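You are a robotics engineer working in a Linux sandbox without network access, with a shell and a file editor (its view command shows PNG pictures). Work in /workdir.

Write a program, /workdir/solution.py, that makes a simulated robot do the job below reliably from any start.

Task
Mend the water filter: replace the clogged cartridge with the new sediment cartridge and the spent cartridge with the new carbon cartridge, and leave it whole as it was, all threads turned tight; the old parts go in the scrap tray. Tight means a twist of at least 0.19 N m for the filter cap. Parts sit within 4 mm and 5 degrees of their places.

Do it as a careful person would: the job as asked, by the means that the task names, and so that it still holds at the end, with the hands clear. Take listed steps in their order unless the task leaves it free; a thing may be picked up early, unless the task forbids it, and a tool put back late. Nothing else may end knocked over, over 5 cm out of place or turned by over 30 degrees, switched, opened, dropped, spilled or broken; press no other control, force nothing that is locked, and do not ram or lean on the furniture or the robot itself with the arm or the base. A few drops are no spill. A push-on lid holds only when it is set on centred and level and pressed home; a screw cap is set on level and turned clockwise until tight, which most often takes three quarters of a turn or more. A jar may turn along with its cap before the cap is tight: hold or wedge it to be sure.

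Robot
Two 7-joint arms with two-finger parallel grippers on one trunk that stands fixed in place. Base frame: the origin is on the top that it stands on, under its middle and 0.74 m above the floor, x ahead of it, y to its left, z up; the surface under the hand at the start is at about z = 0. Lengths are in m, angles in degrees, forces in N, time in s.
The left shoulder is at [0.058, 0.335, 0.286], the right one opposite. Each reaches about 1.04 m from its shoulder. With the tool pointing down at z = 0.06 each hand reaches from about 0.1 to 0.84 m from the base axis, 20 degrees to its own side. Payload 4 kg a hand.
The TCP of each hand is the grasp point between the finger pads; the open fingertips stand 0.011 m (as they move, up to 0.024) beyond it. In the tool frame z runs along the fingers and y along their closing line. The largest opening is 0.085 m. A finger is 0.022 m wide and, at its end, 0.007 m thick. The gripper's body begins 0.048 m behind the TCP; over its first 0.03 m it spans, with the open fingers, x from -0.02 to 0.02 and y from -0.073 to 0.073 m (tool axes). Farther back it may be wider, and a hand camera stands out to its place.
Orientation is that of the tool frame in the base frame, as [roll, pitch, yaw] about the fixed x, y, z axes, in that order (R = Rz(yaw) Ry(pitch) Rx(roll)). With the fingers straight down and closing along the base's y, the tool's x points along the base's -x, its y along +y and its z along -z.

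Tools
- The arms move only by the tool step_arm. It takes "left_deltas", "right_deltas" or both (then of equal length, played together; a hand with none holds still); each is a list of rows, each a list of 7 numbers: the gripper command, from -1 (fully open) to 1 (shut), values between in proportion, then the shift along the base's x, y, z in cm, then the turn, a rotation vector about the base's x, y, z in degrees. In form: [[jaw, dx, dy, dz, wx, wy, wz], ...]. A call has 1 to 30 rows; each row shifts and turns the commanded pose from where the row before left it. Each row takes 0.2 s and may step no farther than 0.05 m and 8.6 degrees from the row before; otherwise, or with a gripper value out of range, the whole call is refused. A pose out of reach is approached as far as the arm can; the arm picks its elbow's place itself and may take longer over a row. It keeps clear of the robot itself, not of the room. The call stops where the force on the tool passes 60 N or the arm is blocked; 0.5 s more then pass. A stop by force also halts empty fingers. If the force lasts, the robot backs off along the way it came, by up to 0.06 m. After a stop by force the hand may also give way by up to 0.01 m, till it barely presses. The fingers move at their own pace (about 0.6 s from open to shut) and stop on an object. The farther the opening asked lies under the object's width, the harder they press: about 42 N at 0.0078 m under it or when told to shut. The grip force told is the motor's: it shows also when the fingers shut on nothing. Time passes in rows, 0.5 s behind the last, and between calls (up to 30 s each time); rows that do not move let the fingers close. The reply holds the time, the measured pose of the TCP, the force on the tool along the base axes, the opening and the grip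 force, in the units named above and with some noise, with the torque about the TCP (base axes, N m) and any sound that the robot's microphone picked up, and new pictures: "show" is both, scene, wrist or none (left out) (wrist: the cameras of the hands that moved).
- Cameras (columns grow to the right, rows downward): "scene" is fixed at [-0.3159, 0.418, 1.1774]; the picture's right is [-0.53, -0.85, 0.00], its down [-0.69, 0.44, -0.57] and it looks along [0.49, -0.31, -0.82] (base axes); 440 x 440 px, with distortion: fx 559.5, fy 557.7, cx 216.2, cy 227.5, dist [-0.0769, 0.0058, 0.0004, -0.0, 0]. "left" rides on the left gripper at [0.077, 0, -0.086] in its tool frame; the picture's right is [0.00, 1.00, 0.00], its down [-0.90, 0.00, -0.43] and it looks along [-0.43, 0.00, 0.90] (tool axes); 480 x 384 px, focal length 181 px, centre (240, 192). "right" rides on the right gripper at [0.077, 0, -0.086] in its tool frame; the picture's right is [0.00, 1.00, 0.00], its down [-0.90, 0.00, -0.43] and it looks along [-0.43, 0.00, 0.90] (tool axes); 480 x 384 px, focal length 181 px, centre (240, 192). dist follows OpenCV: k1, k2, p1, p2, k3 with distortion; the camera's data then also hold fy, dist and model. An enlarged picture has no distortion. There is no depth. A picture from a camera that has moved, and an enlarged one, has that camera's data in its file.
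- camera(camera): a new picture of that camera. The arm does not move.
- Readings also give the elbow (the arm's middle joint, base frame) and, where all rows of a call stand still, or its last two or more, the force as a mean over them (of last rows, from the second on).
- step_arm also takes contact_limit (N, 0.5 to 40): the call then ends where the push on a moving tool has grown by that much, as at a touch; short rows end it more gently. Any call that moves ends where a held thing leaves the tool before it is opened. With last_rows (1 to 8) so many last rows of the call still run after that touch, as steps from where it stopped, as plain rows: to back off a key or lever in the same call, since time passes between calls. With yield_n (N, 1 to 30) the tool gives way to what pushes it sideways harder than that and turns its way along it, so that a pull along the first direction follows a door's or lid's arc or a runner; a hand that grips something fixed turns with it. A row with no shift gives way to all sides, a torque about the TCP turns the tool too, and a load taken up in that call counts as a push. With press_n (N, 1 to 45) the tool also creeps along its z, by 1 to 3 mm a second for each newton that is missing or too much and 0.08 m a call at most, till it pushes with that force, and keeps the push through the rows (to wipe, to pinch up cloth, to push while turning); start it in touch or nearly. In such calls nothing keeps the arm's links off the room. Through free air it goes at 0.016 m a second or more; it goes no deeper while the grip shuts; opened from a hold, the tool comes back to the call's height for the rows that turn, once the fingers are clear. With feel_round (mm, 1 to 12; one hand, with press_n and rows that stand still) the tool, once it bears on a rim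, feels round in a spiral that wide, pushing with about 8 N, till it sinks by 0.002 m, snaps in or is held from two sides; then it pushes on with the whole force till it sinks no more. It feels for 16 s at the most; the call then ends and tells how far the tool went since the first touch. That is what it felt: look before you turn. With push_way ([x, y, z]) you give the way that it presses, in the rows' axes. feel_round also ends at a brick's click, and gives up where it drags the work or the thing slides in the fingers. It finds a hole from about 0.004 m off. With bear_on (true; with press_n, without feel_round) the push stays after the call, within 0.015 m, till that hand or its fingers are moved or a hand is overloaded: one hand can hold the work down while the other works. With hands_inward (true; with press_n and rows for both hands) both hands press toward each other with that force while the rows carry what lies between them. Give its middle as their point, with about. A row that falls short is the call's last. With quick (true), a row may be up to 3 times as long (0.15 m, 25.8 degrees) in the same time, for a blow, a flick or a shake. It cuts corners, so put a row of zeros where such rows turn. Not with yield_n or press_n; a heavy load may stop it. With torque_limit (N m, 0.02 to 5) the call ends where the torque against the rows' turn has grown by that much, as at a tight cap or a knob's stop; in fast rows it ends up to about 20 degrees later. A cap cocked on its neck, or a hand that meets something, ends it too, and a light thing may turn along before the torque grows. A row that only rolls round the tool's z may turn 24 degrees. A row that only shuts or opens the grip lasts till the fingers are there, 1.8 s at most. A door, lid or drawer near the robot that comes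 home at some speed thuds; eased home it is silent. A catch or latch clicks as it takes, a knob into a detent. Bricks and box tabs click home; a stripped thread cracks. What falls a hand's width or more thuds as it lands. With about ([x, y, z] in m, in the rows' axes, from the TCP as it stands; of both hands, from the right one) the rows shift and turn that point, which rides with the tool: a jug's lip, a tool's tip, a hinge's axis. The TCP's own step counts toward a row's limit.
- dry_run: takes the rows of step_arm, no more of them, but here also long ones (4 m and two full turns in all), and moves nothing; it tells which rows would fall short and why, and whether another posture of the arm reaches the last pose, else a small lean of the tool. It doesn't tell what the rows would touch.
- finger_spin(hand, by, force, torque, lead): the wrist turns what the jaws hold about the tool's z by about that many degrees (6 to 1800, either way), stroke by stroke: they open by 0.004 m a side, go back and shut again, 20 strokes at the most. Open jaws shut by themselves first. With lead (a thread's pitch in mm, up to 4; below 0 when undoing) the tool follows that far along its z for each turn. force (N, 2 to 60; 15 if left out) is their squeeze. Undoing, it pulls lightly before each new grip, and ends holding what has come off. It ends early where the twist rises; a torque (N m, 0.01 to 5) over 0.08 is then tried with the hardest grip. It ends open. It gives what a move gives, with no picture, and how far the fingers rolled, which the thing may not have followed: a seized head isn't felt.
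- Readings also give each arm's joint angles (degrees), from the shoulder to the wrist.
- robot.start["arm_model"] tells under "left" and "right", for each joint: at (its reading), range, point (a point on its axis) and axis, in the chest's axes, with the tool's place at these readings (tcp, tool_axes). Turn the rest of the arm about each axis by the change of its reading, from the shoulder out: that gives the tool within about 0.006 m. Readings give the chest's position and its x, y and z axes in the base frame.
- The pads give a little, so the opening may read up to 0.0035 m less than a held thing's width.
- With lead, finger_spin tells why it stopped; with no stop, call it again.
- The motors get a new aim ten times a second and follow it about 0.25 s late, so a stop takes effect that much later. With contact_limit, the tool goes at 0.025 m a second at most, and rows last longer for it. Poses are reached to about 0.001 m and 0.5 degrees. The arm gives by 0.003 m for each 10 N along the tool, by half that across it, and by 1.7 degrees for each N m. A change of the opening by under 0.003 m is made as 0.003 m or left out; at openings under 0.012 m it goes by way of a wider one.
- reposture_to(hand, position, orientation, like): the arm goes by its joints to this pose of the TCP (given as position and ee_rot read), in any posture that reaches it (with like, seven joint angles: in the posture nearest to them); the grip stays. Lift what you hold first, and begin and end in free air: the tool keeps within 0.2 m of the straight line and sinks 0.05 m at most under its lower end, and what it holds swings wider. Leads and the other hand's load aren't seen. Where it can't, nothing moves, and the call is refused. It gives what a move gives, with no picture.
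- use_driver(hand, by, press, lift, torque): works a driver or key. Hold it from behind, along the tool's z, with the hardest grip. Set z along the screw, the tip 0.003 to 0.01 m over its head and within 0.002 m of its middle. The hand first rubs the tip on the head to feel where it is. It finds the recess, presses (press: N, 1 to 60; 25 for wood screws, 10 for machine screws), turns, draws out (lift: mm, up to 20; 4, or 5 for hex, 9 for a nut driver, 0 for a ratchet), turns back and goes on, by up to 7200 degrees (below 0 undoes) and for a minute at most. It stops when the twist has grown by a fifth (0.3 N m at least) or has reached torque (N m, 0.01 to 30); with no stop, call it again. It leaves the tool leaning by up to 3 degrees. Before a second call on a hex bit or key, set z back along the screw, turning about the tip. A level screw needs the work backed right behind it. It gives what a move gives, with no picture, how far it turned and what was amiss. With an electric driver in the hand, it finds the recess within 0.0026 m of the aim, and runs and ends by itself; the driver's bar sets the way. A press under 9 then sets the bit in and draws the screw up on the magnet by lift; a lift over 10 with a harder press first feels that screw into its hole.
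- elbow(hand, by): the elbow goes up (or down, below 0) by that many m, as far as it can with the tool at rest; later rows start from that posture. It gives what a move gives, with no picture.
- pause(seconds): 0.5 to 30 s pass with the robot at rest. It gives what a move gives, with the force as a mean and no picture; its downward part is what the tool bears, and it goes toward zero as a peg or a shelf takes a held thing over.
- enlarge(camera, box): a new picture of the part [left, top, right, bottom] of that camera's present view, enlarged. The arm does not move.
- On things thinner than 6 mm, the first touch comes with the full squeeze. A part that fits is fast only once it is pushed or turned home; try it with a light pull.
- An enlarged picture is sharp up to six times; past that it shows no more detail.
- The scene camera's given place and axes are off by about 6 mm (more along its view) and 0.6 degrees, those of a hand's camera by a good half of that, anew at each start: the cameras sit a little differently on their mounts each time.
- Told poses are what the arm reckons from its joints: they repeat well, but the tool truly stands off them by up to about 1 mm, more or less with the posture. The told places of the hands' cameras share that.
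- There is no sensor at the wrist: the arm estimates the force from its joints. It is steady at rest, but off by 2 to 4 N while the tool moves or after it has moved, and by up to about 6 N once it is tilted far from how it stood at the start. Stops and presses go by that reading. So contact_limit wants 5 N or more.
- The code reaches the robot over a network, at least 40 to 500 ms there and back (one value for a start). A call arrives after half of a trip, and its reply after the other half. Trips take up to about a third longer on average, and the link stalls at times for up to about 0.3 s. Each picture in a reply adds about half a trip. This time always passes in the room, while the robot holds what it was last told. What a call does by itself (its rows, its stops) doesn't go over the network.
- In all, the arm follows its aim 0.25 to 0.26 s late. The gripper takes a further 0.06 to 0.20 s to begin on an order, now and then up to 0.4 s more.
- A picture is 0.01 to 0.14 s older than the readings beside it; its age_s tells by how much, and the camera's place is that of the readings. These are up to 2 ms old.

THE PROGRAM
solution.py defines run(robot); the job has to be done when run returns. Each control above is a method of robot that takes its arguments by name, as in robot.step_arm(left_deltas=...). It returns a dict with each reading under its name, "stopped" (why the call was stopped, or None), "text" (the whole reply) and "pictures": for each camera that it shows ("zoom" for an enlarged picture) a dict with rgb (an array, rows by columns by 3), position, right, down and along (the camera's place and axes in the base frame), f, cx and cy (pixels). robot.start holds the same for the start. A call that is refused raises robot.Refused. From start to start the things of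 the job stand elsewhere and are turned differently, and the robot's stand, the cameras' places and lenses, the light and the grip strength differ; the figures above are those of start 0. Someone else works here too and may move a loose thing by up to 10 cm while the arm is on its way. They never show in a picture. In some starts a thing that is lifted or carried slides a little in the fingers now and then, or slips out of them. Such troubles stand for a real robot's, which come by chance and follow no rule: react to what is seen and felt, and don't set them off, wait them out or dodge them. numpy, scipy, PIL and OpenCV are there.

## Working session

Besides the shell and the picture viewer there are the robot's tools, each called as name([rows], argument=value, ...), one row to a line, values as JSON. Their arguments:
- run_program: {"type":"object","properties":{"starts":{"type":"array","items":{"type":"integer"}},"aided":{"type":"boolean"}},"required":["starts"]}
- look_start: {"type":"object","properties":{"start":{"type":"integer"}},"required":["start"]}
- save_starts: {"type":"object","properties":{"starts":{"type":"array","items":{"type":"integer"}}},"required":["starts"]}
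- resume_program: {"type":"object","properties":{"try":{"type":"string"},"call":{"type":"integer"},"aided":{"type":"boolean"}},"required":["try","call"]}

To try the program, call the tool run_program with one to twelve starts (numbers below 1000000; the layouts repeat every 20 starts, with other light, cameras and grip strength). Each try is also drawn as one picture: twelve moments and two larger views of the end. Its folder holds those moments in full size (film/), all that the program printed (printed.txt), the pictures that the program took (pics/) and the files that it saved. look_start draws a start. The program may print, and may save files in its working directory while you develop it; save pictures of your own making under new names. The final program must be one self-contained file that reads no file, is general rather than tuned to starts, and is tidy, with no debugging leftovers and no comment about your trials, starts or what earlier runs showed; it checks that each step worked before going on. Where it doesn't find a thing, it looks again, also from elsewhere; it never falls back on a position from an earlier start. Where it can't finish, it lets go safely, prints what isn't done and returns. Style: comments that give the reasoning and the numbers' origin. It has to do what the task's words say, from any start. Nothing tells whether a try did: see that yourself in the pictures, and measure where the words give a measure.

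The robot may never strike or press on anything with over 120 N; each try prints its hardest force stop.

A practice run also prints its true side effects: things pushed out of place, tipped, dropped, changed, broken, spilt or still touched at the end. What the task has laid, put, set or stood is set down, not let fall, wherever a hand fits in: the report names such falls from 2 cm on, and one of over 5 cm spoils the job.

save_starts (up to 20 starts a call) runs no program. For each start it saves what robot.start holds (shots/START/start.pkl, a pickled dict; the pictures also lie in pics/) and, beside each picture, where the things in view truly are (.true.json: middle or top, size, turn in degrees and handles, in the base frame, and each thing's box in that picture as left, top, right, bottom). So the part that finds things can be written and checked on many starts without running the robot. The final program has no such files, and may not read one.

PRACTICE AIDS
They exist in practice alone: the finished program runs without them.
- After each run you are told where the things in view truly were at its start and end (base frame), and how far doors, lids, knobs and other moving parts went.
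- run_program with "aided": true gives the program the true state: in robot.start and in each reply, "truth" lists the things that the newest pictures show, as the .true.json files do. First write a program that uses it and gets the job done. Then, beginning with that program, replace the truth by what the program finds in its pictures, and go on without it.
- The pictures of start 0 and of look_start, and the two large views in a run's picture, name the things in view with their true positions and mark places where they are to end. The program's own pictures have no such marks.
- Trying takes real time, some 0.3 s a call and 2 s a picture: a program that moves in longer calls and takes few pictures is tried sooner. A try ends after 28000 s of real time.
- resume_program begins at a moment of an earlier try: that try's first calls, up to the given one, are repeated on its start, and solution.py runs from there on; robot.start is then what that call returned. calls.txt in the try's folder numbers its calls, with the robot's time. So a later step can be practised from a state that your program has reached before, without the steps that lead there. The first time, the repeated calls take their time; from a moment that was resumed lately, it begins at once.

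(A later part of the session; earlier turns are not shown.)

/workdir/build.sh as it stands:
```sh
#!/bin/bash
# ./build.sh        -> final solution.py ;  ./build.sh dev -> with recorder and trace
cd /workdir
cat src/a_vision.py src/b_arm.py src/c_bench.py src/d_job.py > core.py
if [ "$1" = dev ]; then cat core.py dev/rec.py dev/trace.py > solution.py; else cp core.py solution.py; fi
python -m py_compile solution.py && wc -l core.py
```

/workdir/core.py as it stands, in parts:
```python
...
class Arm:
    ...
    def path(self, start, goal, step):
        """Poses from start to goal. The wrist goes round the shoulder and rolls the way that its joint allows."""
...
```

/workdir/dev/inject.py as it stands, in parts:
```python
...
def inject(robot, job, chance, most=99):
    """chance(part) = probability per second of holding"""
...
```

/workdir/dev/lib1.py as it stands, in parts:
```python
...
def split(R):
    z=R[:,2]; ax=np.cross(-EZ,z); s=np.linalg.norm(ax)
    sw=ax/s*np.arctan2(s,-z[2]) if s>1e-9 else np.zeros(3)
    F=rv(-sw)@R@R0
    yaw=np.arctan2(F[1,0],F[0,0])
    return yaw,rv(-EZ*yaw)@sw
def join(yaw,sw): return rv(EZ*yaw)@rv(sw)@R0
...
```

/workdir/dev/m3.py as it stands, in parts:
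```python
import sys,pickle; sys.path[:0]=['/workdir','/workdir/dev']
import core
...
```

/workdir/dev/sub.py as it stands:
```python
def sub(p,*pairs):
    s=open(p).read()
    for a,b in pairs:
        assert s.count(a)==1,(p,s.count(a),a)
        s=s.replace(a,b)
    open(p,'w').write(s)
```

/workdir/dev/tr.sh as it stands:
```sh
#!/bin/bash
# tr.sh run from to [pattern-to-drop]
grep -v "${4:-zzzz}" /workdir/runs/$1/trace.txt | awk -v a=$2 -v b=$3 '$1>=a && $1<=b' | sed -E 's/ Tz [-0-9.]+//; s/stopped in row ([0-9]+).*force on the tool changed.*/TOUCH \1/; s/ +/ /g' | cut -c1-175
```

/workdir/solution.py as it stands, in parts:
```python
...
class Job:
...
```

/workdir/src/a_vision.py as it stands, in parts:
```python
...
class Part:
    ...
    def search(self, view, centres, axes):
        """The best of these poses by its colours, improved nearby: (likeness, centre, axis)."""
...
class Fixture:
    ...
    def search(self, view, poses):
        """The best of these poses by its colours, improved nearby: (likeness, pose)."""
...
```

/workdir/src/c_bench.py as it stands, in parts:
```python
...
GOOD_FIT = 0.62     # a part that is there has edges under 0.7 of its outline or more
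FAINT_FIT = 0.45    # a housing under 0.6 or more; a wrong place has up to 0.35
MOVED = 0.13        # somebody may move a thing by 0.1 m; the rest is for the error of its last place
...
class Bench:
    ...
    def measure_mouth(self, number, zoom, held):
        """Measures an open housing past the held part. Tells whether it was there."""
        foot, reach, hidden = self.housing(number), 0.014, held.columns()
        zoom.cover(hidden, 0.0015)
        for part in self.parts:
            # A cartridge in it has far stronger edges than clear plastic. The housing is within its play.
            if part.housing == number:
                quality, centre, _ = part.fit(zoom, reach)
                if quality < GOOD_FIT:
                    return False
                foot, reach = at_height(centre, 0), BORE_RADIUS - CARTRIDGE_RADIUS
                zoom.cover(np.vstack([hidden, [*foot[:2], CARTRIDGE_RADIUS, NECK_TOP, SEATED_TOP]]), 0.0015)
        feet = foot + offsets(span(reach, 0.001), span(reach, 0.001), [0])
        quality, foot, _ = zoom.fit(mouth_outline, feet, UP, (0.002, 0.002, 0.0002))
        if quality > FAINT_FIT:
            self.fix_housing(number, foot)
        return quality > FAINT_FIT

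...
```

```bash
cd /workdir; cat > dev/qs.py <<'E'
import sys,re,glob,collections,numpy as np
Q=collections.defaultdict(list); E=collections.defaultdict(list)
for pat in sys.argv[1:]:
  for f in glob.glob(f'/workdir/runs/{pat}_*/trace.txt'):
    step=''; ctx=None; qs=[]
    for l in open(f):
        w=l.split()
        if len(w)<3: continue
        if w[2]=='=====': step=w[3]
        if w[2] in('sight','check_grip','sight_mouth','examine','calibrate'): qs=[]
        if w[2]=='->' and w[3]=='fit': qs.append(float(w[5]))
        elif w[2]=='->' and w[3] in('sight','check_grip','sight_mouth','examine','calibrate') and qs:
            name=' '.join(x for x in w[4:7] if x in('cap','sediment','carbon','clogged','spent'))
            k=(w[3],name,step); tag=f.split('/')[-2][2:].replace('start','')+w[1]
            Q[k].append((max(qs) if w[3] in('check_grip','examine') else min(qs),tag))
            g=re.search(r'err \[(.*?)\]',l)
            if g: E[k].append(np.hypot(*np.array(g[1].split(','),float)[:2]))
for k in sorted(Q):
    q=sorted(Q[k]); print(*k,'n',len(q),'med %.2f'%q[len(q)//2][0],q[:3],'err max %.1f'%max(E[k]) if E[k] else '')
E
python dev/qs.py 016 019
```

```text
calibrate  calibrate n 36 med 0.90 [(0.87, '6_8#32'), (0.87, '6_9#31'), (0.88, '6_4#30')] 
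check_grip  put n 85 med 0.93 [(0.79, '6_2#352'), (0.84, '9_0#305'), (0.85, '9_0#353')] err max 1.8
check_grip  scrap n 26 med 0.98 [(0.85, '6_3#147'), (0.89, '6_7#151'), (0.91, '6_2#146')] err max 2.3
check_grip  screw n 56 med 0.98 [(0.89, '6_2#574'), (0.91, '6_5#249'), (0.92, '9_11#290')] err max 1.8
check_grip  take n 31 med 0.98 [(0.88, '9_7#104'), (0.89, '9_0#120'), (0.92, '6_3#107')] err max 1.5
examine cap screw n 16 med 0.81 [(0.79, '6_1#268'), (0.8, '6_1#298'), (0.8, '6_2#468')] err max 1.4
examine cap take n 31 med 0.82 [(0.76, '6_4#75'), (0.77, '6_9#76'), (0.8, '6_0#81')] err max 1.9
examine carbon measure n 18 med 0.97 [(0.88, '6_1#50'), (0.94, '6_8#39'), (0.95, '6_0#44')] err max 1.6
examine carbon put n 17 med 0.97 [(0.89, '6_2#319'), (0.9, '6_2#339'), (0.93, '6_2#291')] err max 1.2
examine clogged check n 12 med 0.89 [(0.83, '9_7#338'), (0.84, '6_3#368'), (0.85, '6_7#373')] err max 1.1
examine clogged scrap n 13 med 0.88 [(0.84, '6_7#159'), (0.84, '9_7#150'), (0.85, '6_3#156')] err max 1.0
examine sediment measure n 18 med 0.85 [(0.78, '6_1#47'), (0.78, '6_5#38'), (0.79, '9_10#38')] err max 1.5
examine sediment put n 1 med 0.79 [(0.79, '6_2#209')] err max 1.1
examine spent check n 12 med 0.92 [(0.87, '6_3#371'), (0.89, '6_8#341'), (0.89, '9_6#356')] err max 1.3
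examine spent scrap n 13 med 0.91 [(0.82, '6_3#179'), (0.82, '6_7#181'), (0.87, '9_7#174')] err max 1.2
sight cap screw n 176 med 0.87 [(0.78, '6_8#252'), (0.79, '6_1#438'), (0.79, '6_3#251')] err max 2.0
sight cap take n 70 med 0.92 [(0.82, '6_8#43'), (0.85, '6_3#47'), (0.86, '9_9#51')] err max 1.5
sight carbon put n 68 med 0.88 [(0.66, '6_2#343'), (0.8, '6_2#266'), (0.81, '6_2#237')] err max 1.8
sight clogged scrap n 26 med 0.95 [(0.88, '6_1#147'), (0.88, '9_7#129'), (0.91, '6_3#135')] err max 1.2
sight clogged tell n 13 med 0.91 [(0.88, '9_2#125'), (0.89, '6_2#119'), (0.9, '6_1#135')] err max 1.6
sight sediment put n 41 med 0.83 [(0.73, '9_0#195'), (0.75, '6_3#185'), (0.76, '9_0#201')] err max 1.6
sight spent scrap n 29 med 0.97 [(0.87, '9_4#167'), (0.88, '9_2#163'), (0.89, '6_2#159')] err max 1.3
sight spent tell n 13 med 0.96 [(0.84, '6_2#128'), (0.88, '9_4#138'), (0.9, '9_2#133')] err max 1.4
sight_mouth  put n 65 med 0.62 [(0.46, '6_1#231'), (0.46, '6_3#218'), (0.47, '6_2#224')] 
sight_mouth  screw n 24 med 0.56 [(0.45, '6_5#278'), (0.45, '6_5#361'), (0.46, '6_3#325')] 
```

```bash
cd /workdir && python - <<'E'
import sys; sys.path.insert(0,'/workdir/dev')
from sub import sub
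sub('/workdir/src/c_bench.py',("""                if quality < GOOD_FIT:
                    return False
""","""                if quality < FAINT_FIT:
                    return False
"""),("FAINT_FIT = 0.45    # a housing under 0.6 or more; a wrong place has up to 0.35","FAINT_FIT = 0.48    # what is clear or white against the plate has them under 0.6; a wrong place under up to 0.38"))
E
./build.sh dev
```

```text
1587 core.py
```

run_program(starts=[0,9,12,13,14,15,16,17,18,19], aided=true)

```text
start 0: the program ran to its end; ended at 670 s after 355 calls; force stops 0; side effects: none; picture: runs/021_start0/film.png
truly, at the start (base frame, m): sediment cartridge middle [0.251, 0.265, 0.063], turned 91.0 degrees; carbon cartridge middle [0.332, 0.221, 0.063], turned 120.0 degrees; filter cap middle [0.255, 0.058, 0.146], turned -90.0 degrees; filter cap middle [0.255, -0.058, 0.146], turned -90.0 degrees; clogged cartridge middle [0.255, 0.058, 0.101], turned -90.0 degrees; spent cartridge middle [0.255, -0.058, 0.101], turned -90.0 degrees; scrap tray top [0.245, -0.29, 0.004], turned -90.0 degrees; leaflet middle [0.545, 0.035, 0.133], turned -85.0 degrees; water filter middle [0.283, 0.009, 0.068], turned -90.0 degrees; scrap tray middle [0.245, -0.29, 0.018], turned -90.0 degrees
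truly, at the end (base frame, m): sediment cartridge middle [0.256, 0.057, 0.101], turned 52.0 degrees; carbon cartridge middle [0.251, -0.058, 0.101], turned 76.0 degrees; filter cap middle [0.257, 0.058, 0.146], turned 174.0 degrees; filter cap middle [0.25, -0.057, 0.146], turned 178.0 degrees; clogged cartridge middle [0.29, -0.339, 0.067], turned -155.0 degrees; spent cartridge middle [0.288, -0.249, 0.067], turned -124.0 degrees; scrap tray top [0.245, -0.29, 0.004], turned -90.0 degrees
The filter is mended.
end  669.7 #355

start 9: the program ran to its end; ended at 711 s after 355 calls; force stops 0; side effects: none; picture: runs/021_start9/film.png
truly, at the start (base frame, m): sediment cartridge middle [0.251, 0.253, 0.063], turned 156.0 degrees; carbon cartridge middle [0.118, 0.112, 0.063], turned -140.0 degrees; filter cap middle [0.305, 0.108, 0.146], turned -90.0 degrees; filter cap middle [0.305, -0.008, 0.146], turned -90.0 degrees; clogged cartridge middle [0.305, 0.108, 0.101], turned -90.0 degrees; spent cartridge middle [0.305, -0.008, 0.101], turned -90.0 degrees; scrap tray top [0.295, -0.24, 0.004], turned -90.0 degrees; leaflet middle [0.56, 0.031, 0.133], turned -82.0 degrees; water filter middle [0.333, 0.059, 0.068], turned -90.0 degrees; scrap tray middle [0.295, -0.24, 0.018], turned -90.0 degrees
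truly, at the end (base frame, m): sediment cartridge middle [0.303, 0.106, 0.101], turned 137.0 degrees; carbon cartridge middle [0.303, -0.009, 0.101], turned -119.0 degrees; filter cap middle [0.304, 0.107, 0.146], turned 177.0 degrees; filter cap middle [0.304, -0.009, 0.146], turned -180.0 degrees; clogged cartridge middle [0.34, -0.287, 0.067], turned -141.0 degrees; spent cartridge middle [0.339, -0.198, 0.067], turned -118.0 degrees; scrap tray top [0.295, -0.24, 0.004], turned -90.0 degrees
The filter is mended.
end  711.3 #355

start 12: the program ran to its end; ended at 745 s after 353 calls; force stops 0; side effects: none; picture: runs/021_start12/film.png
truly, at the start (base frame, m): sediment cartridge middle [0.087, 0.223, 0.063], turned -79.0 degrees; carbon cartridge middle [0.352, 0.245, 0.063], turned 42.0 degrees; filter cap middle [0.305, 0.108, 0.146], turned -90.0 degrees; filter cap middle [0.305, -0.008, 0.146], turned -90.0 degrees; clogged cartridge middle [0.305, 0.108, 0.101], turned -90.0 degrees; spent cartridge middle [0.305, -0.008, 0.101], turned -90.0 degrees; scrap tray top [0.295, -0.24, 0.004], turned -90.0 degrees; leaflet middle [0.562, 0.109, 0.133], turned -100.0 degrees; water filter middle [0.333, 0.059, 0.068], turned -90.0 degrees; scrap tray middle [0.295, -0.24, 0.018], turned -90.0 degrees
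truly, at the end (base frame, m): sediment cartridge middle [0.304, 0.109, 0.101], turned -47.0 degrees; carbon cartridge middle [0.304, -0.006, 0.101], turned 4.0 degrees; filter cap middle [0.304, 0.108, 0.146], turned 177.0 degrees; filter cap middle [0.304, -0.008, 0.146], turned -179.0 degrees; clogged cartridge middle [0.349, -0.296, 0.067], turned -143.0 degrees; spent cartridge middle [0.339, -0.195, 0.067], turned -117.0 degrees
The filter is mended.
end  745.0 #353

start 13: the program ran to its end; ended at 730 s after 342 calls; force stops 0; side effects: none; picture: runs/021_start13/film.png
truly, at the start (base frame, m): sediment cartridge middle [0.222, 0.069, 0.063], turned -132.0 degrees; carbon cartridge middle [0.393, 0.255, 0.063], turned 67.0 degrees; filter cap middle [0.355, 0.058, 0.146], turned -90.0 degrees; filter cap middle [0.355, -0.058, 0.146], turned -90.0 degrees; clogged cartridge middle [0.355, 0.058, 0.101], turned -90.0 degrees; spent cartridge middle [0.355, -0.058, 0.101], turned -90.0 degrees; scrap tray top [0.345, -0.29, 0.004], turned -90.0 degrees; leaflet middle [0.631, -0.083, 0.133], turned -82.0 degrees; water filter middle [0.383, 0.009, 0.068], turned -90.0 degrees; scrap tray middle [0.345, -0.29, 0.018], turned -90.0 degrees
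truly, at the end (base frame, m): sediment cartridge middle [0.354, 0.057, 0.101], turned -146.0 degrees; carbon cartridge middle [0.354, -0.06, 0.101], turned 27.0 degrees; filter cap middle [0.354, 0.058, 0.146], turned 177.0 degrees; filter cap middle [0.355, -0.058, 0.146], turned -178.0 degrees; clogged cartridge middle [0.391, -0.337, 0.067], turned -143.0 degrees; spent cartridge middle [0.389, -0.246, 0.067], turned -118.0 degrees; scrap tray top [0.345, -0.29, 0.004], turned -90.0 degrees
The filter is mended.
end  730.0 #342

start 14: the program ran to its end; ended at 770 s after 352 calls; force stops 0; side effects: none; picture: runs/021_start14/film.png
truly, at the start (base frame, m): sediment cartridge middle [0.45, 0.128, 0.063], turned -104.0 degrees; carbon cartridge middle [0.062, 0.133, 0.063], turned 56.0 degrees; filter cap middle [0.305, 0.008, 0.146], turned -90.0 degrees; filter cap middle [0.305, -0.108, 0.146], turned -90.0 degrees; clogged cartridge middle [0.305, 0.008, 0.101], turned -90.0 degrees; spent cartridge middle [0.305, -0.108, 0.101], turned -90.0 degrees; scrap tray top [0.295, -0.34, 0.004], turned -90.0 degrees; water filter middle [0.333, -0.041, 0.068], turned -90.0 degrees; leaflet middle [0.586, -0.156, 0.133], turned -98.0 degrees; scrap tray middle [0.295, -0.34, 0.018], turned -90.0 degrees
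truly, at the end (base frame, m): sediment cartridge middle [0.306, 0.008, 0.101], turned -99.0 degrees; carbon cartridge middle [0.306, -0.108, 0.101], turned 9.0 degrees; filter cap middle [0.305, 0.008, 0.146], turned 154.0 degrees; filter cap middle [0.306, -0.108, 0.146], turned 177.0 degrees; clogged cartridge middle [0.34, -0.382, 0.067], turned -154.0 degrees; spent cartridge middle [0.339, -0.293, 0.067], turned -123.0 degrees; scrap tray top [0.295, -0.34, 0.004], turned -90.0 degrees
The filter is mended.
end  769.9 #352

start 15: the program ran to its end; ended at 755 s after 353 calls; force stops 0; side effects: none; picture: runs/021_start15/film.png
truly, at the start (base frame, m): sediment cartridge middle [0.206, 0.263, 0.063], turned -102.0 degrees; carbon cartridge middle [0.175, 0.08, 0.063], turned -117.0 degrees; filter cap middle [0.305, 0.108, 0.146], turned -90.0 degrees; filter cap middle [0.305, -0.008, 0.146], turned -90.0 degrees; clogged cartridge middle [0.305, 0.108, 0.101], turned -90.0 degrees; spent cartridge middle [0.305, -0.008, 0.101], turned -90.0 degrees; scrap tray top [0.295, -0.24, 0.004], turned -90.0 degrees; leaflet middle [0.551, 0.076, 0.133], turned -86.0 degrees; water filter middle [0.333, 0.059, 0.068], turned -90.0 degrees; scrap tray middle [0.295, -0.24, 0.018], turned -90.0 degrees
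truly, at the end (base frame, m): sediment cartridge middle [0.304, 0.108, 0.101], turned -120.0 degrees; carbon cartridge middle [0.305, -0.009, 0.101], turned -107.0 degrees; filter cap middle [0.304, 0.107, 0.146], turned 176.0 degrees; filter cap middle [0.305, -0.009, 0.146], turned -179.0 degrees; clogged cartridge middle [0.34, -0.278, 0.067], turned -139.0 degrees; spent cartridge middle [0.34, -0.197, 0.067], turned -117.0 degrees; scrap tray top [0.295, -0.24, 0.004], turned -90.0 degrees
The filter is mended.
end  754.4 #353

start 16: the program ran to its end; ended at 665 s after 370 calls; force stops 0; side effects: none; picture: runs/021_start16/film.png
truly, at the start (base frame, m): sediment cartridge middle [0.31, 0.449, 0.063], turned 129.0 degrees; carbon cartridge middle [0.273, 0.315, 0.063], turned -23.0 degrees; filter cap middle [0.305, 0.108, 0.146], turned -90.0 degrees; filter cap middle [0.305, -0.008, 0.146], turned -90.0 degrees; clogged cartridge middle [0.305, 0.108, 0.101], turned -90.0 degrees; spent cartridge middle [0.305, -0.008, 0.101], turned -90.0 degrees; scrap tray top [0.295, -0.24, 0.004], turned -90.0 degrees; water filter middle [0.333, 0.059, 0.068], turned -90.0 degrees; leaflet middle [0.563, 0.116, 0.133], turned -97.0 degrees; scrap tray middle [0.295, -0.24, 0.018], turned -90.0 degrees
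truly, at the end (base frame, m): sediment cartridge middle [0.307, 0.108, 0.101], turned 59.0 degrees; carbon cartridge middle [0.306, -0.008, 0.101], turned -72.0 degrees; filter cap middle [0.305, 0.108, 0.146], turned 173.0 degrees; filter cap middle [0.305, -0.008, 0.146], turned 117.0 degrees; clogged cartridge middle [0.344, -0.288, 0.067], turned -141.0 degrees; spent cartridge middle [0.342, -0.197, 0.067], turned -118.0 degrees; scrap tray top [0.295, -0.24, 0.004], turned -90.0 degrees
 510.1 #298 Trying to screw on the second cap: the second cap is not where it was.
The filter is mended.
end  665.1 #370

start 17: the program ran to its end; ended at 664 s after 361 calls; force stops 0; side effects: none; picture: runs/021_start17/film.png
truly, at the start (base frame, m): sediment cartridge middle [0.183, 0.26, 0.063], turned 72.0 degrees; carbon cartridge middle [0.147, 0.102, 0.063], turned 160.0 degrees; filter cap middle [0.305, 0.108, 0.146], turned -90.0 degrees; filter cap middle [0.305, -0.008, 0.146], turned -90.0 degrees; clogged cartridge middle [0.305, 0.108, 0.101], turned -90.0 degrees; spent cartridge middle [0.305, -0.008, 0.101], turned -90.0 degrees; scrap tray top [0.295, -0.24, 0.004], turned -90.0 degrees; leaflet middle [0.612, 0.023, 0.133], turned -91.0 degrees; water filter middle [0.333, 0.059, 0.068], turned -90.0 degrees; scrap tray middle [0.295, -0.24, 0.018], turned -90.0 degrees
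truly, at the end (base frame, m): sediment cartridge middle [0.304, 0.107, 0.101], turned 60.0 degrees; carbon cartridge middle [0.304, -0.009, 0.101], turned 174.0 degrees; filter cap middle [0.306, 0.108, 0.146], turned 176.0 degrees; filter cap middle [0.304, -0.008, 0.146], turned 177.0 degrees; clogged cartridge middle [0.346, -0.286, 0.067], turned -141.0 degrees; spent cartridge middle [0.344, -0.196, 0.067], turned -119.0 degrees; scrap tray top [0.295, -0.24, 0.004], turned -90.0 degrees
The filter is mended.
end  663.5 #361

start 18: the program ran to its end; ended at 776 s after 355 calls; force stops 0; side effects: none; picture: runs/021_start18/film.png
truly, at the start (base frame, m): sediment cartridge middle [0.231, 0.421, 0.063], turned 142.0 degrees; carbon cartridge middle [0.28, 0.289, 0.063], turned 15.0 degrees; filter cap middle [0.255, 0.158, 0.146], turned -90.0 degrees; filter cap middle [0.255, 0.042, 0.146], turned -90.0 degrees; clogged cartridge middle [0.255, 0.158, 0.101], turned -90.0 degrees; spent cartridge middle [0.255, 0.042, 0.101], turned -90.0 degrees; scrap tray top [0.245, -0.19, 0.004], turned -90.0 degrees; leaflet middle [0.482, -0.003, 0.133], turned -90.0 degrees; water filter middle [0.283, 0.109, 0.068], turned -90.0 degrees; scrap tray middle [0.245, -0.19, 0.018], turned -90.0 degrees
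truly, at the end (base frame, m): sediment cartridge middle [0.254, 0.157, 0.101], turned 77.0 degrees; carbon cartridge middle [0.255, 0.041, 0.101], turned -29.0 degrees; filter cap middle [0.255, 0.158, 0.146], turned 177.0 degrees; filter cap middle [0.254, 0.042, 0.146], turned 179.0 degrees; clogged cartridge middle [0.288, -0.142, 0.067], turned -113.0 degrees; spent cartridge middle [0.286, -0.232, 0.067], turned -127.0 degrees; scrap tray top [0.245, -0.19, 0.004], turned -90.0 degrees
The filter is mended.
end  775.9 #355

start 19: the program ran to its end; ended at 664 s after 354 calls; force stops 0; side effects: none; picture: runs/021_start19/film.png
truly, at the start (base frame, m): sediment cartridge middle [0.321, 0.14, 0.063], turned -114.0 degrees; carbon cartridge middle [0.178, 0.143, 0.063], turned 37.0 degrees; filter cap middle [0.355, -0.042, 0.146], turned -90.0 degrees; filter cap middle [0.355, -0.158, 0.146], turned -90.0 degrees; clogged cartridge middle [0.355, -0.042, 0.101], turned -90.0 degrees; spent cartridge middle [0.355, -0.158, 0.101], turned -90.0 degrees; scrap tray top [0.345, -0.39, 0.004], turned -90.0 degrees; water filter middle [0.383, -0.091, 0.068], turned -90.0 degrees; scrap tray middle [0.345, -0.39, 0.018], turned -90.0 degrees; leaflet middle [0.654, -0.061, 0.133], turned -91.0 degrees
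truly, at the end (base frame, m): sediment cartridge middle [0.354, -0.042, 0.101], turned -130.0 degrees; carbon cartridge middle [0.355, -0.158, 0.101], turned -9.0 degrees; filter cap middle [0.355, -0.043, 0.146], turned 176.0 degrees; filter cap middle [0.355, -0.159, 0.146], turned 165.0 degrees; clogged cartridge middle [0.388, -0.435, 0.067], turned -151.0 degrees; spent cartridge middle [0.388, -0.346, 0.067], turned -122.0 degrees; scrap tray top [0.345, -0.39, 0.004], turned -90.0 degrees
The filter is mended.
end  664.1 #354
```

```bash
cd /workdir; cp core.py dev/core_021.py; grep -E "===== screw on the second" runs/021_start0/trace.txt; dev/tr.sh 021_start0 520 640 "fit " | cut -c1-165 | grep -v -E "hover|reach_for|carry|pick"
```

```text
 522.1 #289 ===== screw on the second cap
 520.7 #286 step_arm l [0.2558, 0.0574, 0.1526] [-179.8, -0.2, -94.8] F [-0.5, 0.0, 0.1] op 0.0853 [79, 17, 31, 121, -13, 44, 55] 
 522.1 #287 step_arm l [0.2565, 0.0577, 0.2129] [-179.8, -0.2, -94.8] F [-1.2, 0.4, -1.0] op 0.0853 [81, 11, 32, 115, -7, 56, 49] 
 522.1 #287 sight left first cap
 522.1 #289 -> sight left first cap [256.5, 58.5, 146.0] z 145.8 err [-0.5, 0.5, 0.0] tilt 0
 522.1 #289 ===== screw on the second cap
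 522.1 #289 seat second cap 
 524.4 #290 step_arm l [0.2559, 0.0574, 0.2406] [-179.8, -0.2, -94.8] F [-0.9, 1.2, 0.7] op 0.0853 [81, 8, 31, 112, -5, 61, 47] 
 527.8 #291 step_arm l [0.5009, 0.3605, 0.2401] [-179.8, 0.2, 3.2] F [-1.0, 0.0, -0.3] op 0.0853 [34, 30, 59, 94, -26, 72, 26] 
 529.0 #292 step_arm l [0.5015, 0.3603, 0.1901] [-179.8, 0.2, 3.2] F [-2.4, 0.5, -0.2] op 0.0853 [33, 33, 57, 99, -30, 65, 30] 
 529.0 #292 sight left second cap
 529.0 #294 -> sight left second cap [501.5, 360.7, 23.0] z 22.6 err [0.5, -1.3, 0.0] tilt 0
 530.8 #295 step_arm l [0.5014, 0.3604, 0.19] [-179.8, 0.2, 3.1] F [-2.5, 1.1, 0.1] op 0.0853 [33, 33, 57, 99, -30, 65, 30] 
 532.5 #296 step_arm l [0.5018, 0.3606, 0.0884] [180.0, 0.1, 3.2] F [-2.2, 1.8, 1.5] op 0.0853 [28, 42, 50, 106, -40, 52, 38] 
 535.5 #297 step_arm l [0.5014, 0.3606, 0.0289] [179.9, 0.1, 3.3] F [-2.0, 1.6, 1.4] op 0.0853 [24, 47, 43, 108, -46, 44, 42] 
 535.5 #297 sight left second cap
 535.5 #299 -> sight left second cap [501.5, 361.2, 23.0] z 22.6 err [0.5, -0.8, 0.0] tilt 0
 537.5 #300 step_arm l [0.5015, 0.3606, 0.0292] [179.9, 0.1, 3.2] F [-2.0, 1.7, 1.3] op 0.0853 [24, 47, 43, 108, -46, 44, 42] 
 539.2 #301 step_arm l [0.5016, 0.3605, 0.0293] [179.9, 0.1, 3.2] F [-2.0, 1.7, 1.3] op 0.0575 [24, 47, 43, 108, -46, 44, 42] 
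 541.8 #302 step_arm l [0.5014, 0.3606, 0.2401] [179.9, 0.1, 3.2] F [-1.5, 0.6, -1.5] op 0.0575 [34, 30, 60, 94, -27, 72, 27] 
 546.3 #303 step_arm l [0.2392, -0.0266, 0.2402] [180.0, 0.1, -63.1] F [-0.8, 1.6, -0.5] op 0.0575 [94, 19, 41, 101, -13, 65, 14] 
 546.3 #304 check_grip left 
 546.3 #305 -> check_grip left [-0.1, -0.0, 6.3] [-0.0017 0. -1. ] err [-0.9, -0.5, -0.1] tilt 0
 546.3 #305 sight_mouth left 
 546.3 #306 -> sight_mouth left [249.4, -57.0, 0.0]
 546.3 #306 lower left 
 550.1 #307 step_arm l [0.2496, -0.0575, 0.24] [179.9, 0.1, -63.0] F [-0.6, 2.5, -0.3] op 0.0575 [92, 23, 40, 95, -16, 68, 15] 
 551.2 #308 step_arm l [0.2492, -0.0572, 0.2119] [180.0, 0.1, -63.1] F [-1.4, -0.1, -0.2] op 0.0575 [91, 25, 38, 98, -17, 63, 16] 
 555.6 #309 step_arm l [0.2494, -0.058, 0.1616] [180.0, 0.1, -63.1] F [-0.3, 2.1, 1.6] op 0.0575 [90, 29, 37, 103, -21, 55, 19] TOUCH 19
 555.6 #309 -> lower left 0.3
 555.6 #309 release left 
 556.8 #310 step_arm l [0.2494, -0.058, 0.1615] [180.0, 0.1, -63.0] F [-0.4, 2.3, 1.0] op 0.0724 [90, 29, 37, 103, -21, 55, 19] 
 558.2 #311 step_arm l [0.2489, -0.0575, 0.2407] [180.0, 0.1, -63.0] F [-2.1, -1.4, 0.0] op 0.0724 [91, 23, 39, 95, -15, 67, 14] 
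 559.4 #312 step_arm l [0.2492, -0.0576, 0.2396] [180.0, 0.1, -63.1] F [-1.8, -0.4, 0.2] op 0.0853 [91, 23, 39, 95, -15, 67, 14] 
 559.4 #312 examine second cap
 560.4 #313 step_arm l [0.2495, -0.0579, 0.2396] [180.0, 0.1, -64.1] F [-1.3, 0.6, -0.4] op 0.0853 [91, 23, 38, 95, -15, 67, 15] 
 560.4 #313 sight left second cap
 560.4 #315 -> sight left second cap [249.6, -57.1, 155.0] z 154.8 err [-0.4, -0.1, 0.0] tilt 0
 560.4 #315 screw_down second cap
 565.9 #316 step_arm l [0.2489, -0.0586, 0.2394] [179.8, 0.0, 77.0] F [-1.5, -0.5, 0.1] op 0.0853 [110, 36, 76, 96, -36, 77, -105] 
 566.9 #317 step_arm l [0.2499, -0.0571, 0.2409] [179.8, 0.1, 76.9] F [-1.0, 0.6, -0.9] op 0.0853 [110, 36, 76, 96, -35, 77, -105] 
 567.9 #318 step_arm l [0.2503, -0.0567, 0.2211] [-179.6, -0.1, 77.4] F [-1.8, -0.6, 1.1] op 0.0853 [109, 37, 75, 98, -37, 75, -104] 
 567.9 #318 sight left second cap
 567.9 #320 -> sight left second cap [249.2, -57.3, 155.0] z 154.7 err [-0.8, -0.3, 0.0] tilt 0
 569.8 #321 step_arm l [0.2503, -0.0568, 0.2213] [-179.7, -0.1, 77.4] F [-1.6, -0.3, 1.2] op 0.0853 [109, 37, 75, 98, -37, 75, -104] 
 570.8 #322 step_arm l [0.2503, -0.0568, 0.2213] [-179.7, -0.1, 77.4] F [-1.7, -0.5, 1.3] op 0.0853 [109, 37, 75, 98, -37, 75, -104] 
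 573.8 #323 step_arm l [0.2496, -0.0571, 0.1615] [-179.6, -0.1, 77.4] F [-3.2, 0.9, -0.8] op 0.0853 [107, 42, 71, 103, -43, 68, -100] 
 573.8 #323 sight left second cap
 573.8 #325 -> sight left second cap [249.2, -57.2, 155.0] z 154.8 err [-0.8, -0.2, 0.0] tilt 0
 576.6 #326 step_arm l [0.2495, -0.0571, 0.1617] [-179.7, -0.1, 77.3] F [-3.0, 1.3, -1.1] op 0.0571 [107, 42, 71, 104, -43, 68, -100] 
 584.5 #327 step_arm l [0.2489, -0.0571, 0.1595] [-179.8, -0.2, 155.1] F [-3.0, 1.1, 6.7] op 0.0568 [55, 27, -13, 102, 7, 52, 135] 
 586.1 #328 step_arm l [0.2489, -0.0571, 0.1594] [-179.8, -0.2, 155.1] F [-1.3, 0.7, 0.5] op 0.0721 [55, 27, -13, 102, 7, 52, 134] 
 591.0 #329 step_arm l [0.2491, -0.0562, 0.1587] [180.0, 0.1, 77.4] F [-2.6, 0.3, -0.3] op 0.0721 [109, 46, 77, 104, -48, 71, -95] 
 592.5 #330 step_arm l [0.2493, -0.0566, 0.159] [-179.8, 0.1, 77.3] F [-2.0, -0.2, 2.0] op 0.0581 [109, 46, 77, 104, -48, 71, -95] 
 600.5 #331 step_arm l [0.2484, -0.0572, 0.1568] [-179.9, 0.0, 155.0] F [-4.3, 2.4, 3.5] op 0.0581 [59, 26, -7, 102, 4, 51, 138] 
 602.1 #332 step_arm l [0.2484, -0.0572, 0.1567] [-179.9, 0.0, 155.0] F [-1.6, 1.9, -0.8] op 0.0728 [59, 26, -7, 102, 4, 51, 138] 
 607.0 #333 step_arm l [0.2491, -0.0572, 0.1561] [179.9, 0.3, 77.5] F [0.6, 1.7, 0.3] op 0.0728 [109, 46, 77, 105, -48, 71, -95] 
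 608.7 #334 step_arm l [0.2494, -0.0569, 0.1556] [-179.9, 0.2, 77.4] F [-2.7, 0.9, -0.9] op 0.0571 [109, 46, 77, 104, -48, 71, -95] 
 616.7 #335 step_arm l [0.2486, -0.0572, 0.1535] [179.8, 0.0, 154.8] F [-2.8, 1.4, 5.4] op 0.0571 [59, 27, -7, 103, 4, 51, 137] 
 618.4 #336 step_arm l [0.2486, -0.0571, 0.1534] [179.8, 0.0, 154.8] F [-0.1, 1.0, 0.6] op 0.0724 [59, 27, -7, 103, 4, 51, 137] 
 623.3 #337 step_arm l [0.2494, -0.0571, 0.1539] [179.9, 0.1, 77.4] F [-1.7, 0.1, -1.3] op 0.0724 [109, 46, 77, 105, -49, 71, -94] 
 624.9 #338 step_arm l [0.2492, -0.0569, 0.1539] [-180.0, 0.0, 77.3] F [-1.5, -0.2, -1.2] op 0.0575 [109, 46, 77, 104, -48, 71, -94] 
 629.0 #339 step_arm l [0.2496, -0.058, 0.1527] [179.9, 0.0, -57.1] F [-1.0, -2.1, 4.0] op 0.0575 [90, 30, 38, 104, -22, 54, 15] 
```

View /workdir/runs/021_start0/film.png

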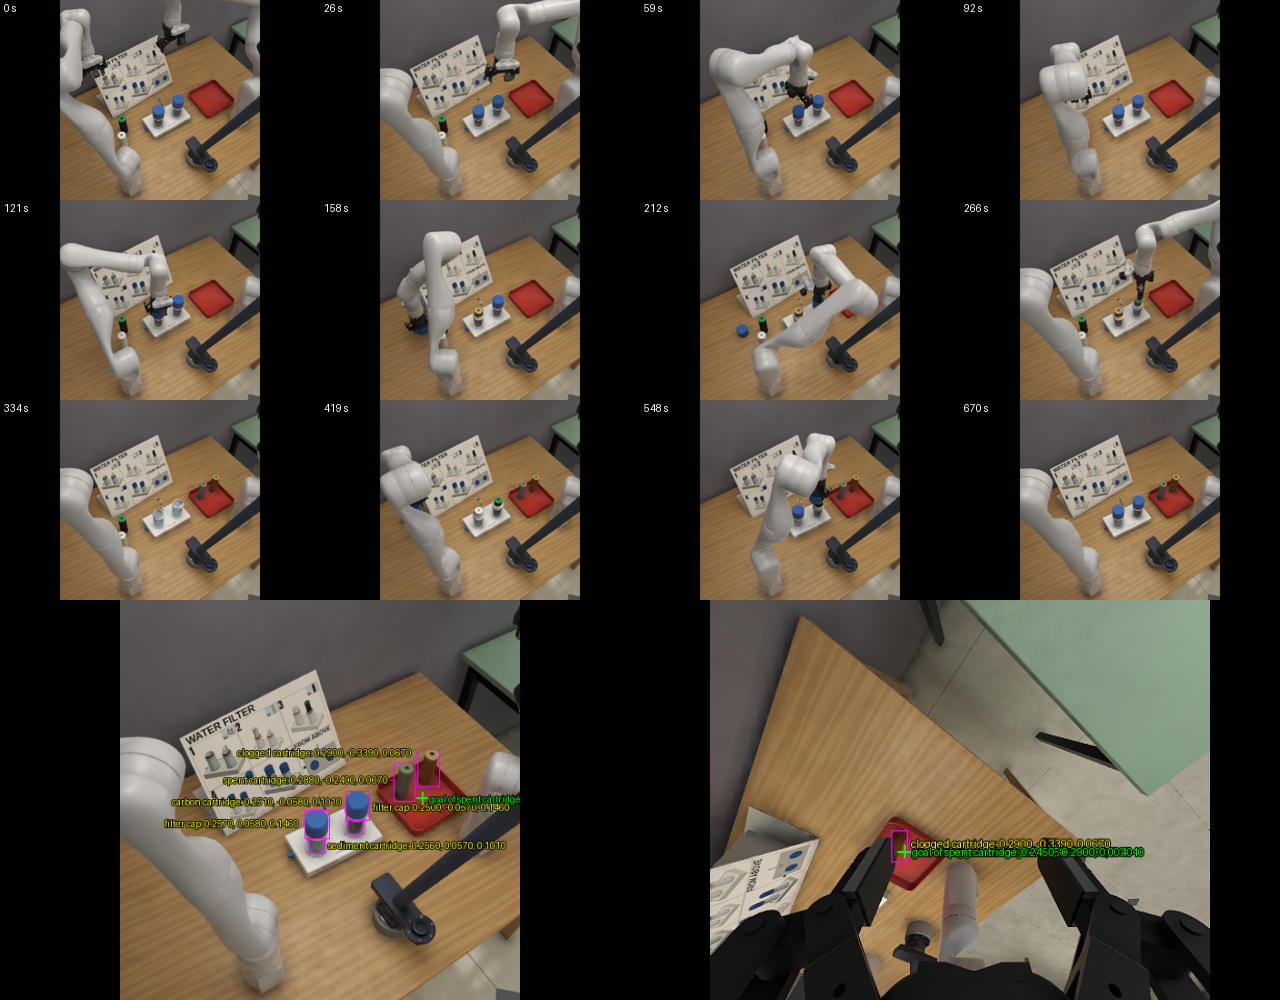

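```bash
cd /workdir && grep -E "\-> sight(_mouth)? |=====" runs/021_start0/trace.txt | sed -E 's/ +/ /g' | cut -c1-100 | awk '$1>80 && $1<525' | grep -v -E "sediment cartridge \[25[01]|carbon cartridge \[33"; grep -h finger_spin runs/021_start*/trace.txt | sed -E 's/.*Tz ([-0-9.]+) op ([0-9.]+) \[[^]]*\] (.*)/\1 \2 \3/' | cut -c1-110
```

```text
 89.0 #43 ===== measure the carbon cartridge
 92.5 #46 ===== take off the first cap
 100.8 #50 -> sight left first cap [254.8, 57.9, 146.0] z 145.8 err [-0.2, -0.1, 0.0] tilt 0
 106.7 #55 -> sight left first cap [254.8, 57.8, 146.0] z 146.0 err [-0.2, -0.2, 0.0] tilt 0
 166.9 #84 ===== take off the second cap
 176.1 #88 -> sight left second cap [254.6, -57.8, 146.0] z 145.6 err [-0.4, 0.2, 0.0] tilt 0
 181.6 #93 -> sight left second cap [254.6, -58.1, 146.0] z 146.0 err [-0.4, -0.1, 0.0] tilt 0
 247.5 #124 ===== tell the old cartridges apart
 263.0 #130 -> sight right clogged cartridge [255.5, 58.2, 100.5] z 101.0 err [0.5, 0.2, -0.5] tilt 
 267.3 #136 -> sight right spent cartridge [256.1, -57.9, 100.5] z 101.2 err [1.1, 0.1, -0.5] tilt 0
 267.3 #137 ===== scrap the clogged cartridge
 271.6 #142 -> sight right clogged cartridge [255.4, 58.3, 100.5] z 101.1 err [0.4, 0.3, -0.5] tilt 
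 276.1 #146 -> sight right clogged cartridge [255.5, 58.1, 100.5] z 100.8 err [0.5, 0.1, -0.5] tilt 
 298.8 #161 ===== scrap the spent cartridge
 303.6 #165 -> sight right spent cartridge [256.1, -57.7, 100.5] z 100.9 err [1.1, 0.3, -0.5] tilt 0
 308.1 #169 -> sight right spent cartridge [256.0, -57.8, 100.5] z 100.8 err [1.0, 0.2, -0.5] tilt 0
 328.8 #184 ===== put in the sediment cartridge
 353.5 #202 -> sight_mouth left [255.1, 58.1, 0.0]
 368.4 #211 -> sight left sediment cartridge [254.6, 56.7, 100.5] z 100.9 err [-0.4, 0.7, -0.5] tilt
 368.4 #211 ===== put in the carbon cartridge
 385.6 #226 -> sight_mouth left [255.3, -58.1, 0.0]
 400.6 #235 -> sight left carbon cartridge [255.5, -58.3, 100.5] z 100.6 err [0.5, -0.3, -0.5] tilt 
 400.6 #235 ===== screw on the first cap
 405.5 #239 -> sight left first cap [380.3, 321.1, 23.0] z 22.8 err [0.3, 0.1, 0.0] tilt 0
 412.6 #245 -> sight left first cap [380.5, 321.6, 23.0] z 22.5 err [0.5, 0.6, 0.0] tilt 0
 421.6 #252 -> sight_mouth left [255.1, 57.9, 0.0]
 435.2 #261 -> sight left first cap [254.8, 58.3, 155.0] z 154.4 err [-0.2, 0.3, 0.0] tilt 0
 441.5 #265 -> sight left first cap [254.7, 58.4, 155.0] z 155.1 err [-0.3, 0.4, 0.0] tilt 0
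 446.2 #269 -> sight left first cap [254.5, 58.3, 155.0] z 155.2 err [-0.5, 0.3, 0.0] tilt 0
 522.1 #289 -> sight left first cap [256.5, 58.5, 146.0] z 145.8 err [-0.5, 0.5, 0.0] tilt 0
 522.1 #289 ===== screw on the second cap
0.08 0.0707 the twist at the wrist rose to the torque asked for {'fingers rolled': 98.0}
0.06 0.0721 the twist at the wrist rose to the torque asked for {'fingers rolled': 92.0}
-0.08 0.0723 the twist at the wrist rose to the torque asked for {'fingers rolled': 98.0}
-0.03 0.0709 the twist at the wrist rose to the torque asked for {'fingers rolled': 93.0}
0.07 0.0716 the twist at the wrist rose to the torque asked for {'fingers rolled': 95.0}
-0.05 0.0716 the twist at the wrist rose to the torque asked for {'fingers rolled': 97.0}
0.12 0.0708 the twist at the wrist rose to the torque asked for {'fingers rolled': 96.0}
-0.19 0.072 the twist at the wrist rose to the torque asked for {'fingers rolled': 96.0}
0.06 0.0723 the twist at the wrist rose to the torque asked for {'fingers rolled': 92.0}
0.03 0.0707 the twist at the wrist rose to the torque asked for {'fingers rolled': 92.0}
0.09 0.072 the twist at the wrist rose to the torque asked for {'fingers rolled': 98.0}
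-0.03 0.0725 the twist at the wrist rose to the torque asked for {'fingers rolled': 93.0}
-0.06 0.0721 the twist at the wrist rose to the torque asked for {'fingers rolled': 98.0}
-0.09 0.0707 the twist at the wrist rose to the torque asked for {'fingers rolled': 93.0}
-0.08 0.0721 the twist at the wrist rose to the torque asked for {'fingers rolled': 92.0}
0.14 0.0713 the twist at the wrist rose to the torque asked for {'fingers rolled': 98.0}
-0.12 0.072 the twist at the wrist rose to the torque asked for {'fingers rolled': 97.0}
-0.04 0.0716 the twist at the wrist rose to the torque asked for {'fingers rolled': 98.0}
0.15 0.0715 the twist at the wrist rose to the torque asked for {'fingers rolled': 98.0}
0.11 0.0708 the twist at the wrist rose to the torque asked for {'fingers rolled': 93.0}
```

```bash
cd /workdir && for r in 016_start2 019_start2 019_start4; do echo "== $r"; grep -B2 -A14 "slipped out" runs/$r/trace.txt | grep -v -E "fit |park" | sed -E 's/ Tz [-0-9.]+//; s/ F \[[^]]*\]//; s/ +/ /g' | cut -c1-190 | head -13; done; grep -B3 -A12 "TROUBLE" runs/021_start16/trace.txt | grep -v -E "fit |park" | sed -E 's/ Tz [-0-9.]+//; s/ F \[[^]]*\]//; s/ +/ /g' | cut -c1-170
```

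```text
== 016_start2
 606.4 #332 step_arm l [0.2944, 0.1724, 0.319] [-179.8, 15.1, -34.2] op 0.0 [6, 11, -34, 96, 5, 90, -6] stopped in row 5 (left hand): the held thing left the tool; the commanded pose is now 
 606.4 #332 !!!!! TROUBLE the carbon cartridge slipped out of the fingers
 606.4 #332 back_off 
 607.6 #333 step_arm l [0.2945, 0.1721, 0.3188] [-179.8, 15.1, -34.2] op 0.0148 [6, 11, -34, 96, 5, 90, -6] 
 609.2 #334 step_arm l [0.2945, 0.1721, 0.3188] [-179.8, 15.1, -34.2] op 0.0848 [6, 11, -34, 96, 5, 90, -6] 
 609.2 #334 look_round 
 611.2 #335 step_arm l [0.2955, 0.1722, 0.3801] [180.0, -0.1, -69.9] op 0.0848 [-1, -4, -32, 96, -2, 87, 40] 
 611.2 #336 TRACK carbon cartridge [0.2948 0.1724 0.2584] -> [0.376 0.2877 0.0195] (array([0.7071, 0.7071, 0. ]), 'err [4.0, 1.7, -0.5] tilt 90') cpu 0.2
 611.2 #336 examine carbon cartridge
 614.5 #337 step_arm l [0.3755, 0.2879, 0.2397] [-179.9, 0.1, -8.4] op 0.0848 [-11, 7, -20, 113, 3, 61, -2] 
 614.5 #339 -> examine carbon cartridge [372.0, 285.7, 19.5] [0.7337 0.6794 0. ] err [-0.0, -0.3, -0.5] tilt 90
== 019_start2
 424.4 #221 step_arm l [0.3413, 0.276, 0.1232] [179.7, 0.0, -11.7] op 0.0384 [-15, 18, -31, 130, 15, 36, -16] 
 425.7 #222 step_arm l [0.3406, 0.2752, 0.2034] [-179.7, 0.0, -11.7] op 0.0 [-20, 7, -34, 122, 5, 52, -6] stopped in row 4 (left hand): the held thing left the tool; the commanded pose is no
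 425.7 #222 !!!!! TROUBLE the carbon cartridge slipped out of the fingers
 425.7 #222 back_off 
 427.1 #223 step_arm l [0.3407, 0.2751, 0.2036] [-179.7, -0.1, -11.7] op 0.0148 [-20, 7, -34, 122, 5, 52, -6] 
 428.5 #224 step_arm l [0.3406, 0.2753, 0.24] [-179.7, -0.1, -11.7] op 0.0148 [-22, 3, -34, 117, 2, 60, -2] 
 430.3 #225 step_arm l [0.3405, 0.2752, 0.2397] [-179.7, -0.1, -11.7] op 0.0853 [-22, 3, -34, 117, 2, 60, -2] 
 430.3 #225 look_round 
 433.1 #226 step_arm l [0.3399, 0.2763, 0.3801] [-179.8, -0.1, -69.9] op 0.0853 [-22, -4, -29, 96, -2, 87, 62] 
 433.1 #227 TRACK carbon cartridge [0.3402 0.2756 0.1427] -> [0.342 0.2796 0.0625] (array([0., 0., 1.]), 'err [2.0, 4.6, -0.5] tilt 0') cpu 0.2
 433.1 #227 examine carbon cartridge
 436.9 #228 step_arm l [0.3422, 0.2797, 0.24] [180.0, 0.1, 9.0] op 0.0853 [-20, 3, -31, 117, 2, 60, -21] 
 436.9 #230 -> examine carbon cartridge [341.2, 275.3, 62.5] [0. 0. 1.] err [1.2, 0.3, -0.5] tilt 0
== 019_start4
 347.5 #173 step_arm r [0.254, -0.1078, 0.1668] [-180.0, -0.2, 49.0] op 0.0392 [17, 13, -37, 124, 11, 45, -12] 
 348.8 #174 step_arm r [0.2535, -0.1074, 0.2445] [179.9, -0.4, 49.1] op 0.0 [13, 4, -38, 116, 3, 61, -3] stopped in row 4 (right hand): the held thing left the tool; the commanded pose is no
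 348.8 #174 !!!!! TROUBLE the spent cartridge slipped out of the fingers
 348.8 #174 back_off 
 350.0 #175 step_arm r [0.2534, -0.1076, 0.2442] [-180.0, -0.2, 49.1] op 0.0147 [13, 4, -38, 116, 3, 61, -3] 
 351.6 #176 step_arm r [0.2535, -0.1076, 0.2442] [-180.0, -0.2, 49.1] op 0.0847 [13, 4, -38, 116, 3, 61, -3] 
 351.6 #176 hover spent cartridge
 353.1 #177 step_arm r [0.2547, -0.1081, 0.24] [-179.8, 0.1, 69.1] op 0.0847 [12, 5, -39, 116, 4, 60, 16] 
 354.3 #178 step_arm r [0.2546, -0.1084, 0.2207] [-179.8, 0.1, 69.1] op 0.0847 [13, 7, -39, 118, 5, 56, 14] 
 354.3 #178 sight right spent cartridge
 354.3 #180 -> sight right spent cartridge [254.4, -107.3, 100.5] z 100.7 err [-0.6, -0.3, -0.5] tilt 0
 354.3 #180 pick spent cartridge 
 354.3 #180 reach_for spent cartridge 
 510.1 #296 step_arm l [0.3993, 0.3808, 0.0287] [179.9, 0.2, 7.7] op 0.0851 [21, 40, 42, 127, -52, 32, 53] 
 510.1 #296 sight left second cap
 510.1 #298 !!!!! TROUBLE the second cap is not where it was
 510.1 #298 back_off 
 513.7 #299 step_arm l [0.399, 0.3813, 0.2401] [179.9, 0.1, 7.6] op 0.0851 [46, 16, 70, 111, -17, 64, 22] 
 514.5 #300 step_arm l [0.3991, 0.3812, 0.2399] [179.9, 0.2, 7.6] op 0.0851 [46, 16, 70, 111, -17, 64, 22] 
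 514.5 #300 look_round 
 517.3 #301 step_arm l [0.3997, 0.3806, 0.3804] [-179.8, 0.2, -69.8] op 0.0851 [42, 4, 55, 90, -3, 87, 83] 
 517.3 #302 TRACK second cap [0.3996 0.3808 0.023 ] -> [0.49 0.4023 0.023 ] (array([0., 0., 1.]), 'err [4.0, 1.3, 0.0] tilt 0') cpu 0.3
 517.3 #302 examine second cap
 520.5 #303 step_arm l [0.4905, 0.4029, 0.2402] [-179.9, 0.3, 9.1] op 0.0851 [34, 33, 69, 95, -32, 75, 32] 
```

```bash
cd /workdir && cat > dev/inj_run.py <<'E'

_run_plain = _run
def _run(rec):
    init = Job.__init__
    def init2(self, robot):
        init(self, robot)
        _random.seed(int(abs(sum(robot.start['left_position']) + robot.start['pictures']['left']['rgb'].mean()) * 1e5) + SEED)
        inject(robot, self, lambda part: 0.03, 3)
    Job.__init__ = init2
    _run_plain(rec)
E
cat > dev/build_inj.sh <<'E'
#!/bin/bash
cd /workdir; ./build.sh dev; echo "SEED = $1" >> solution.py; cat dev/inject.py dev/inj_run.py >> solution.py; python -m py_compile solution.py
E
chmod +x dev/build_inj.sh; dev/build_inj.sh 1
```

```text
1587 core.py
```

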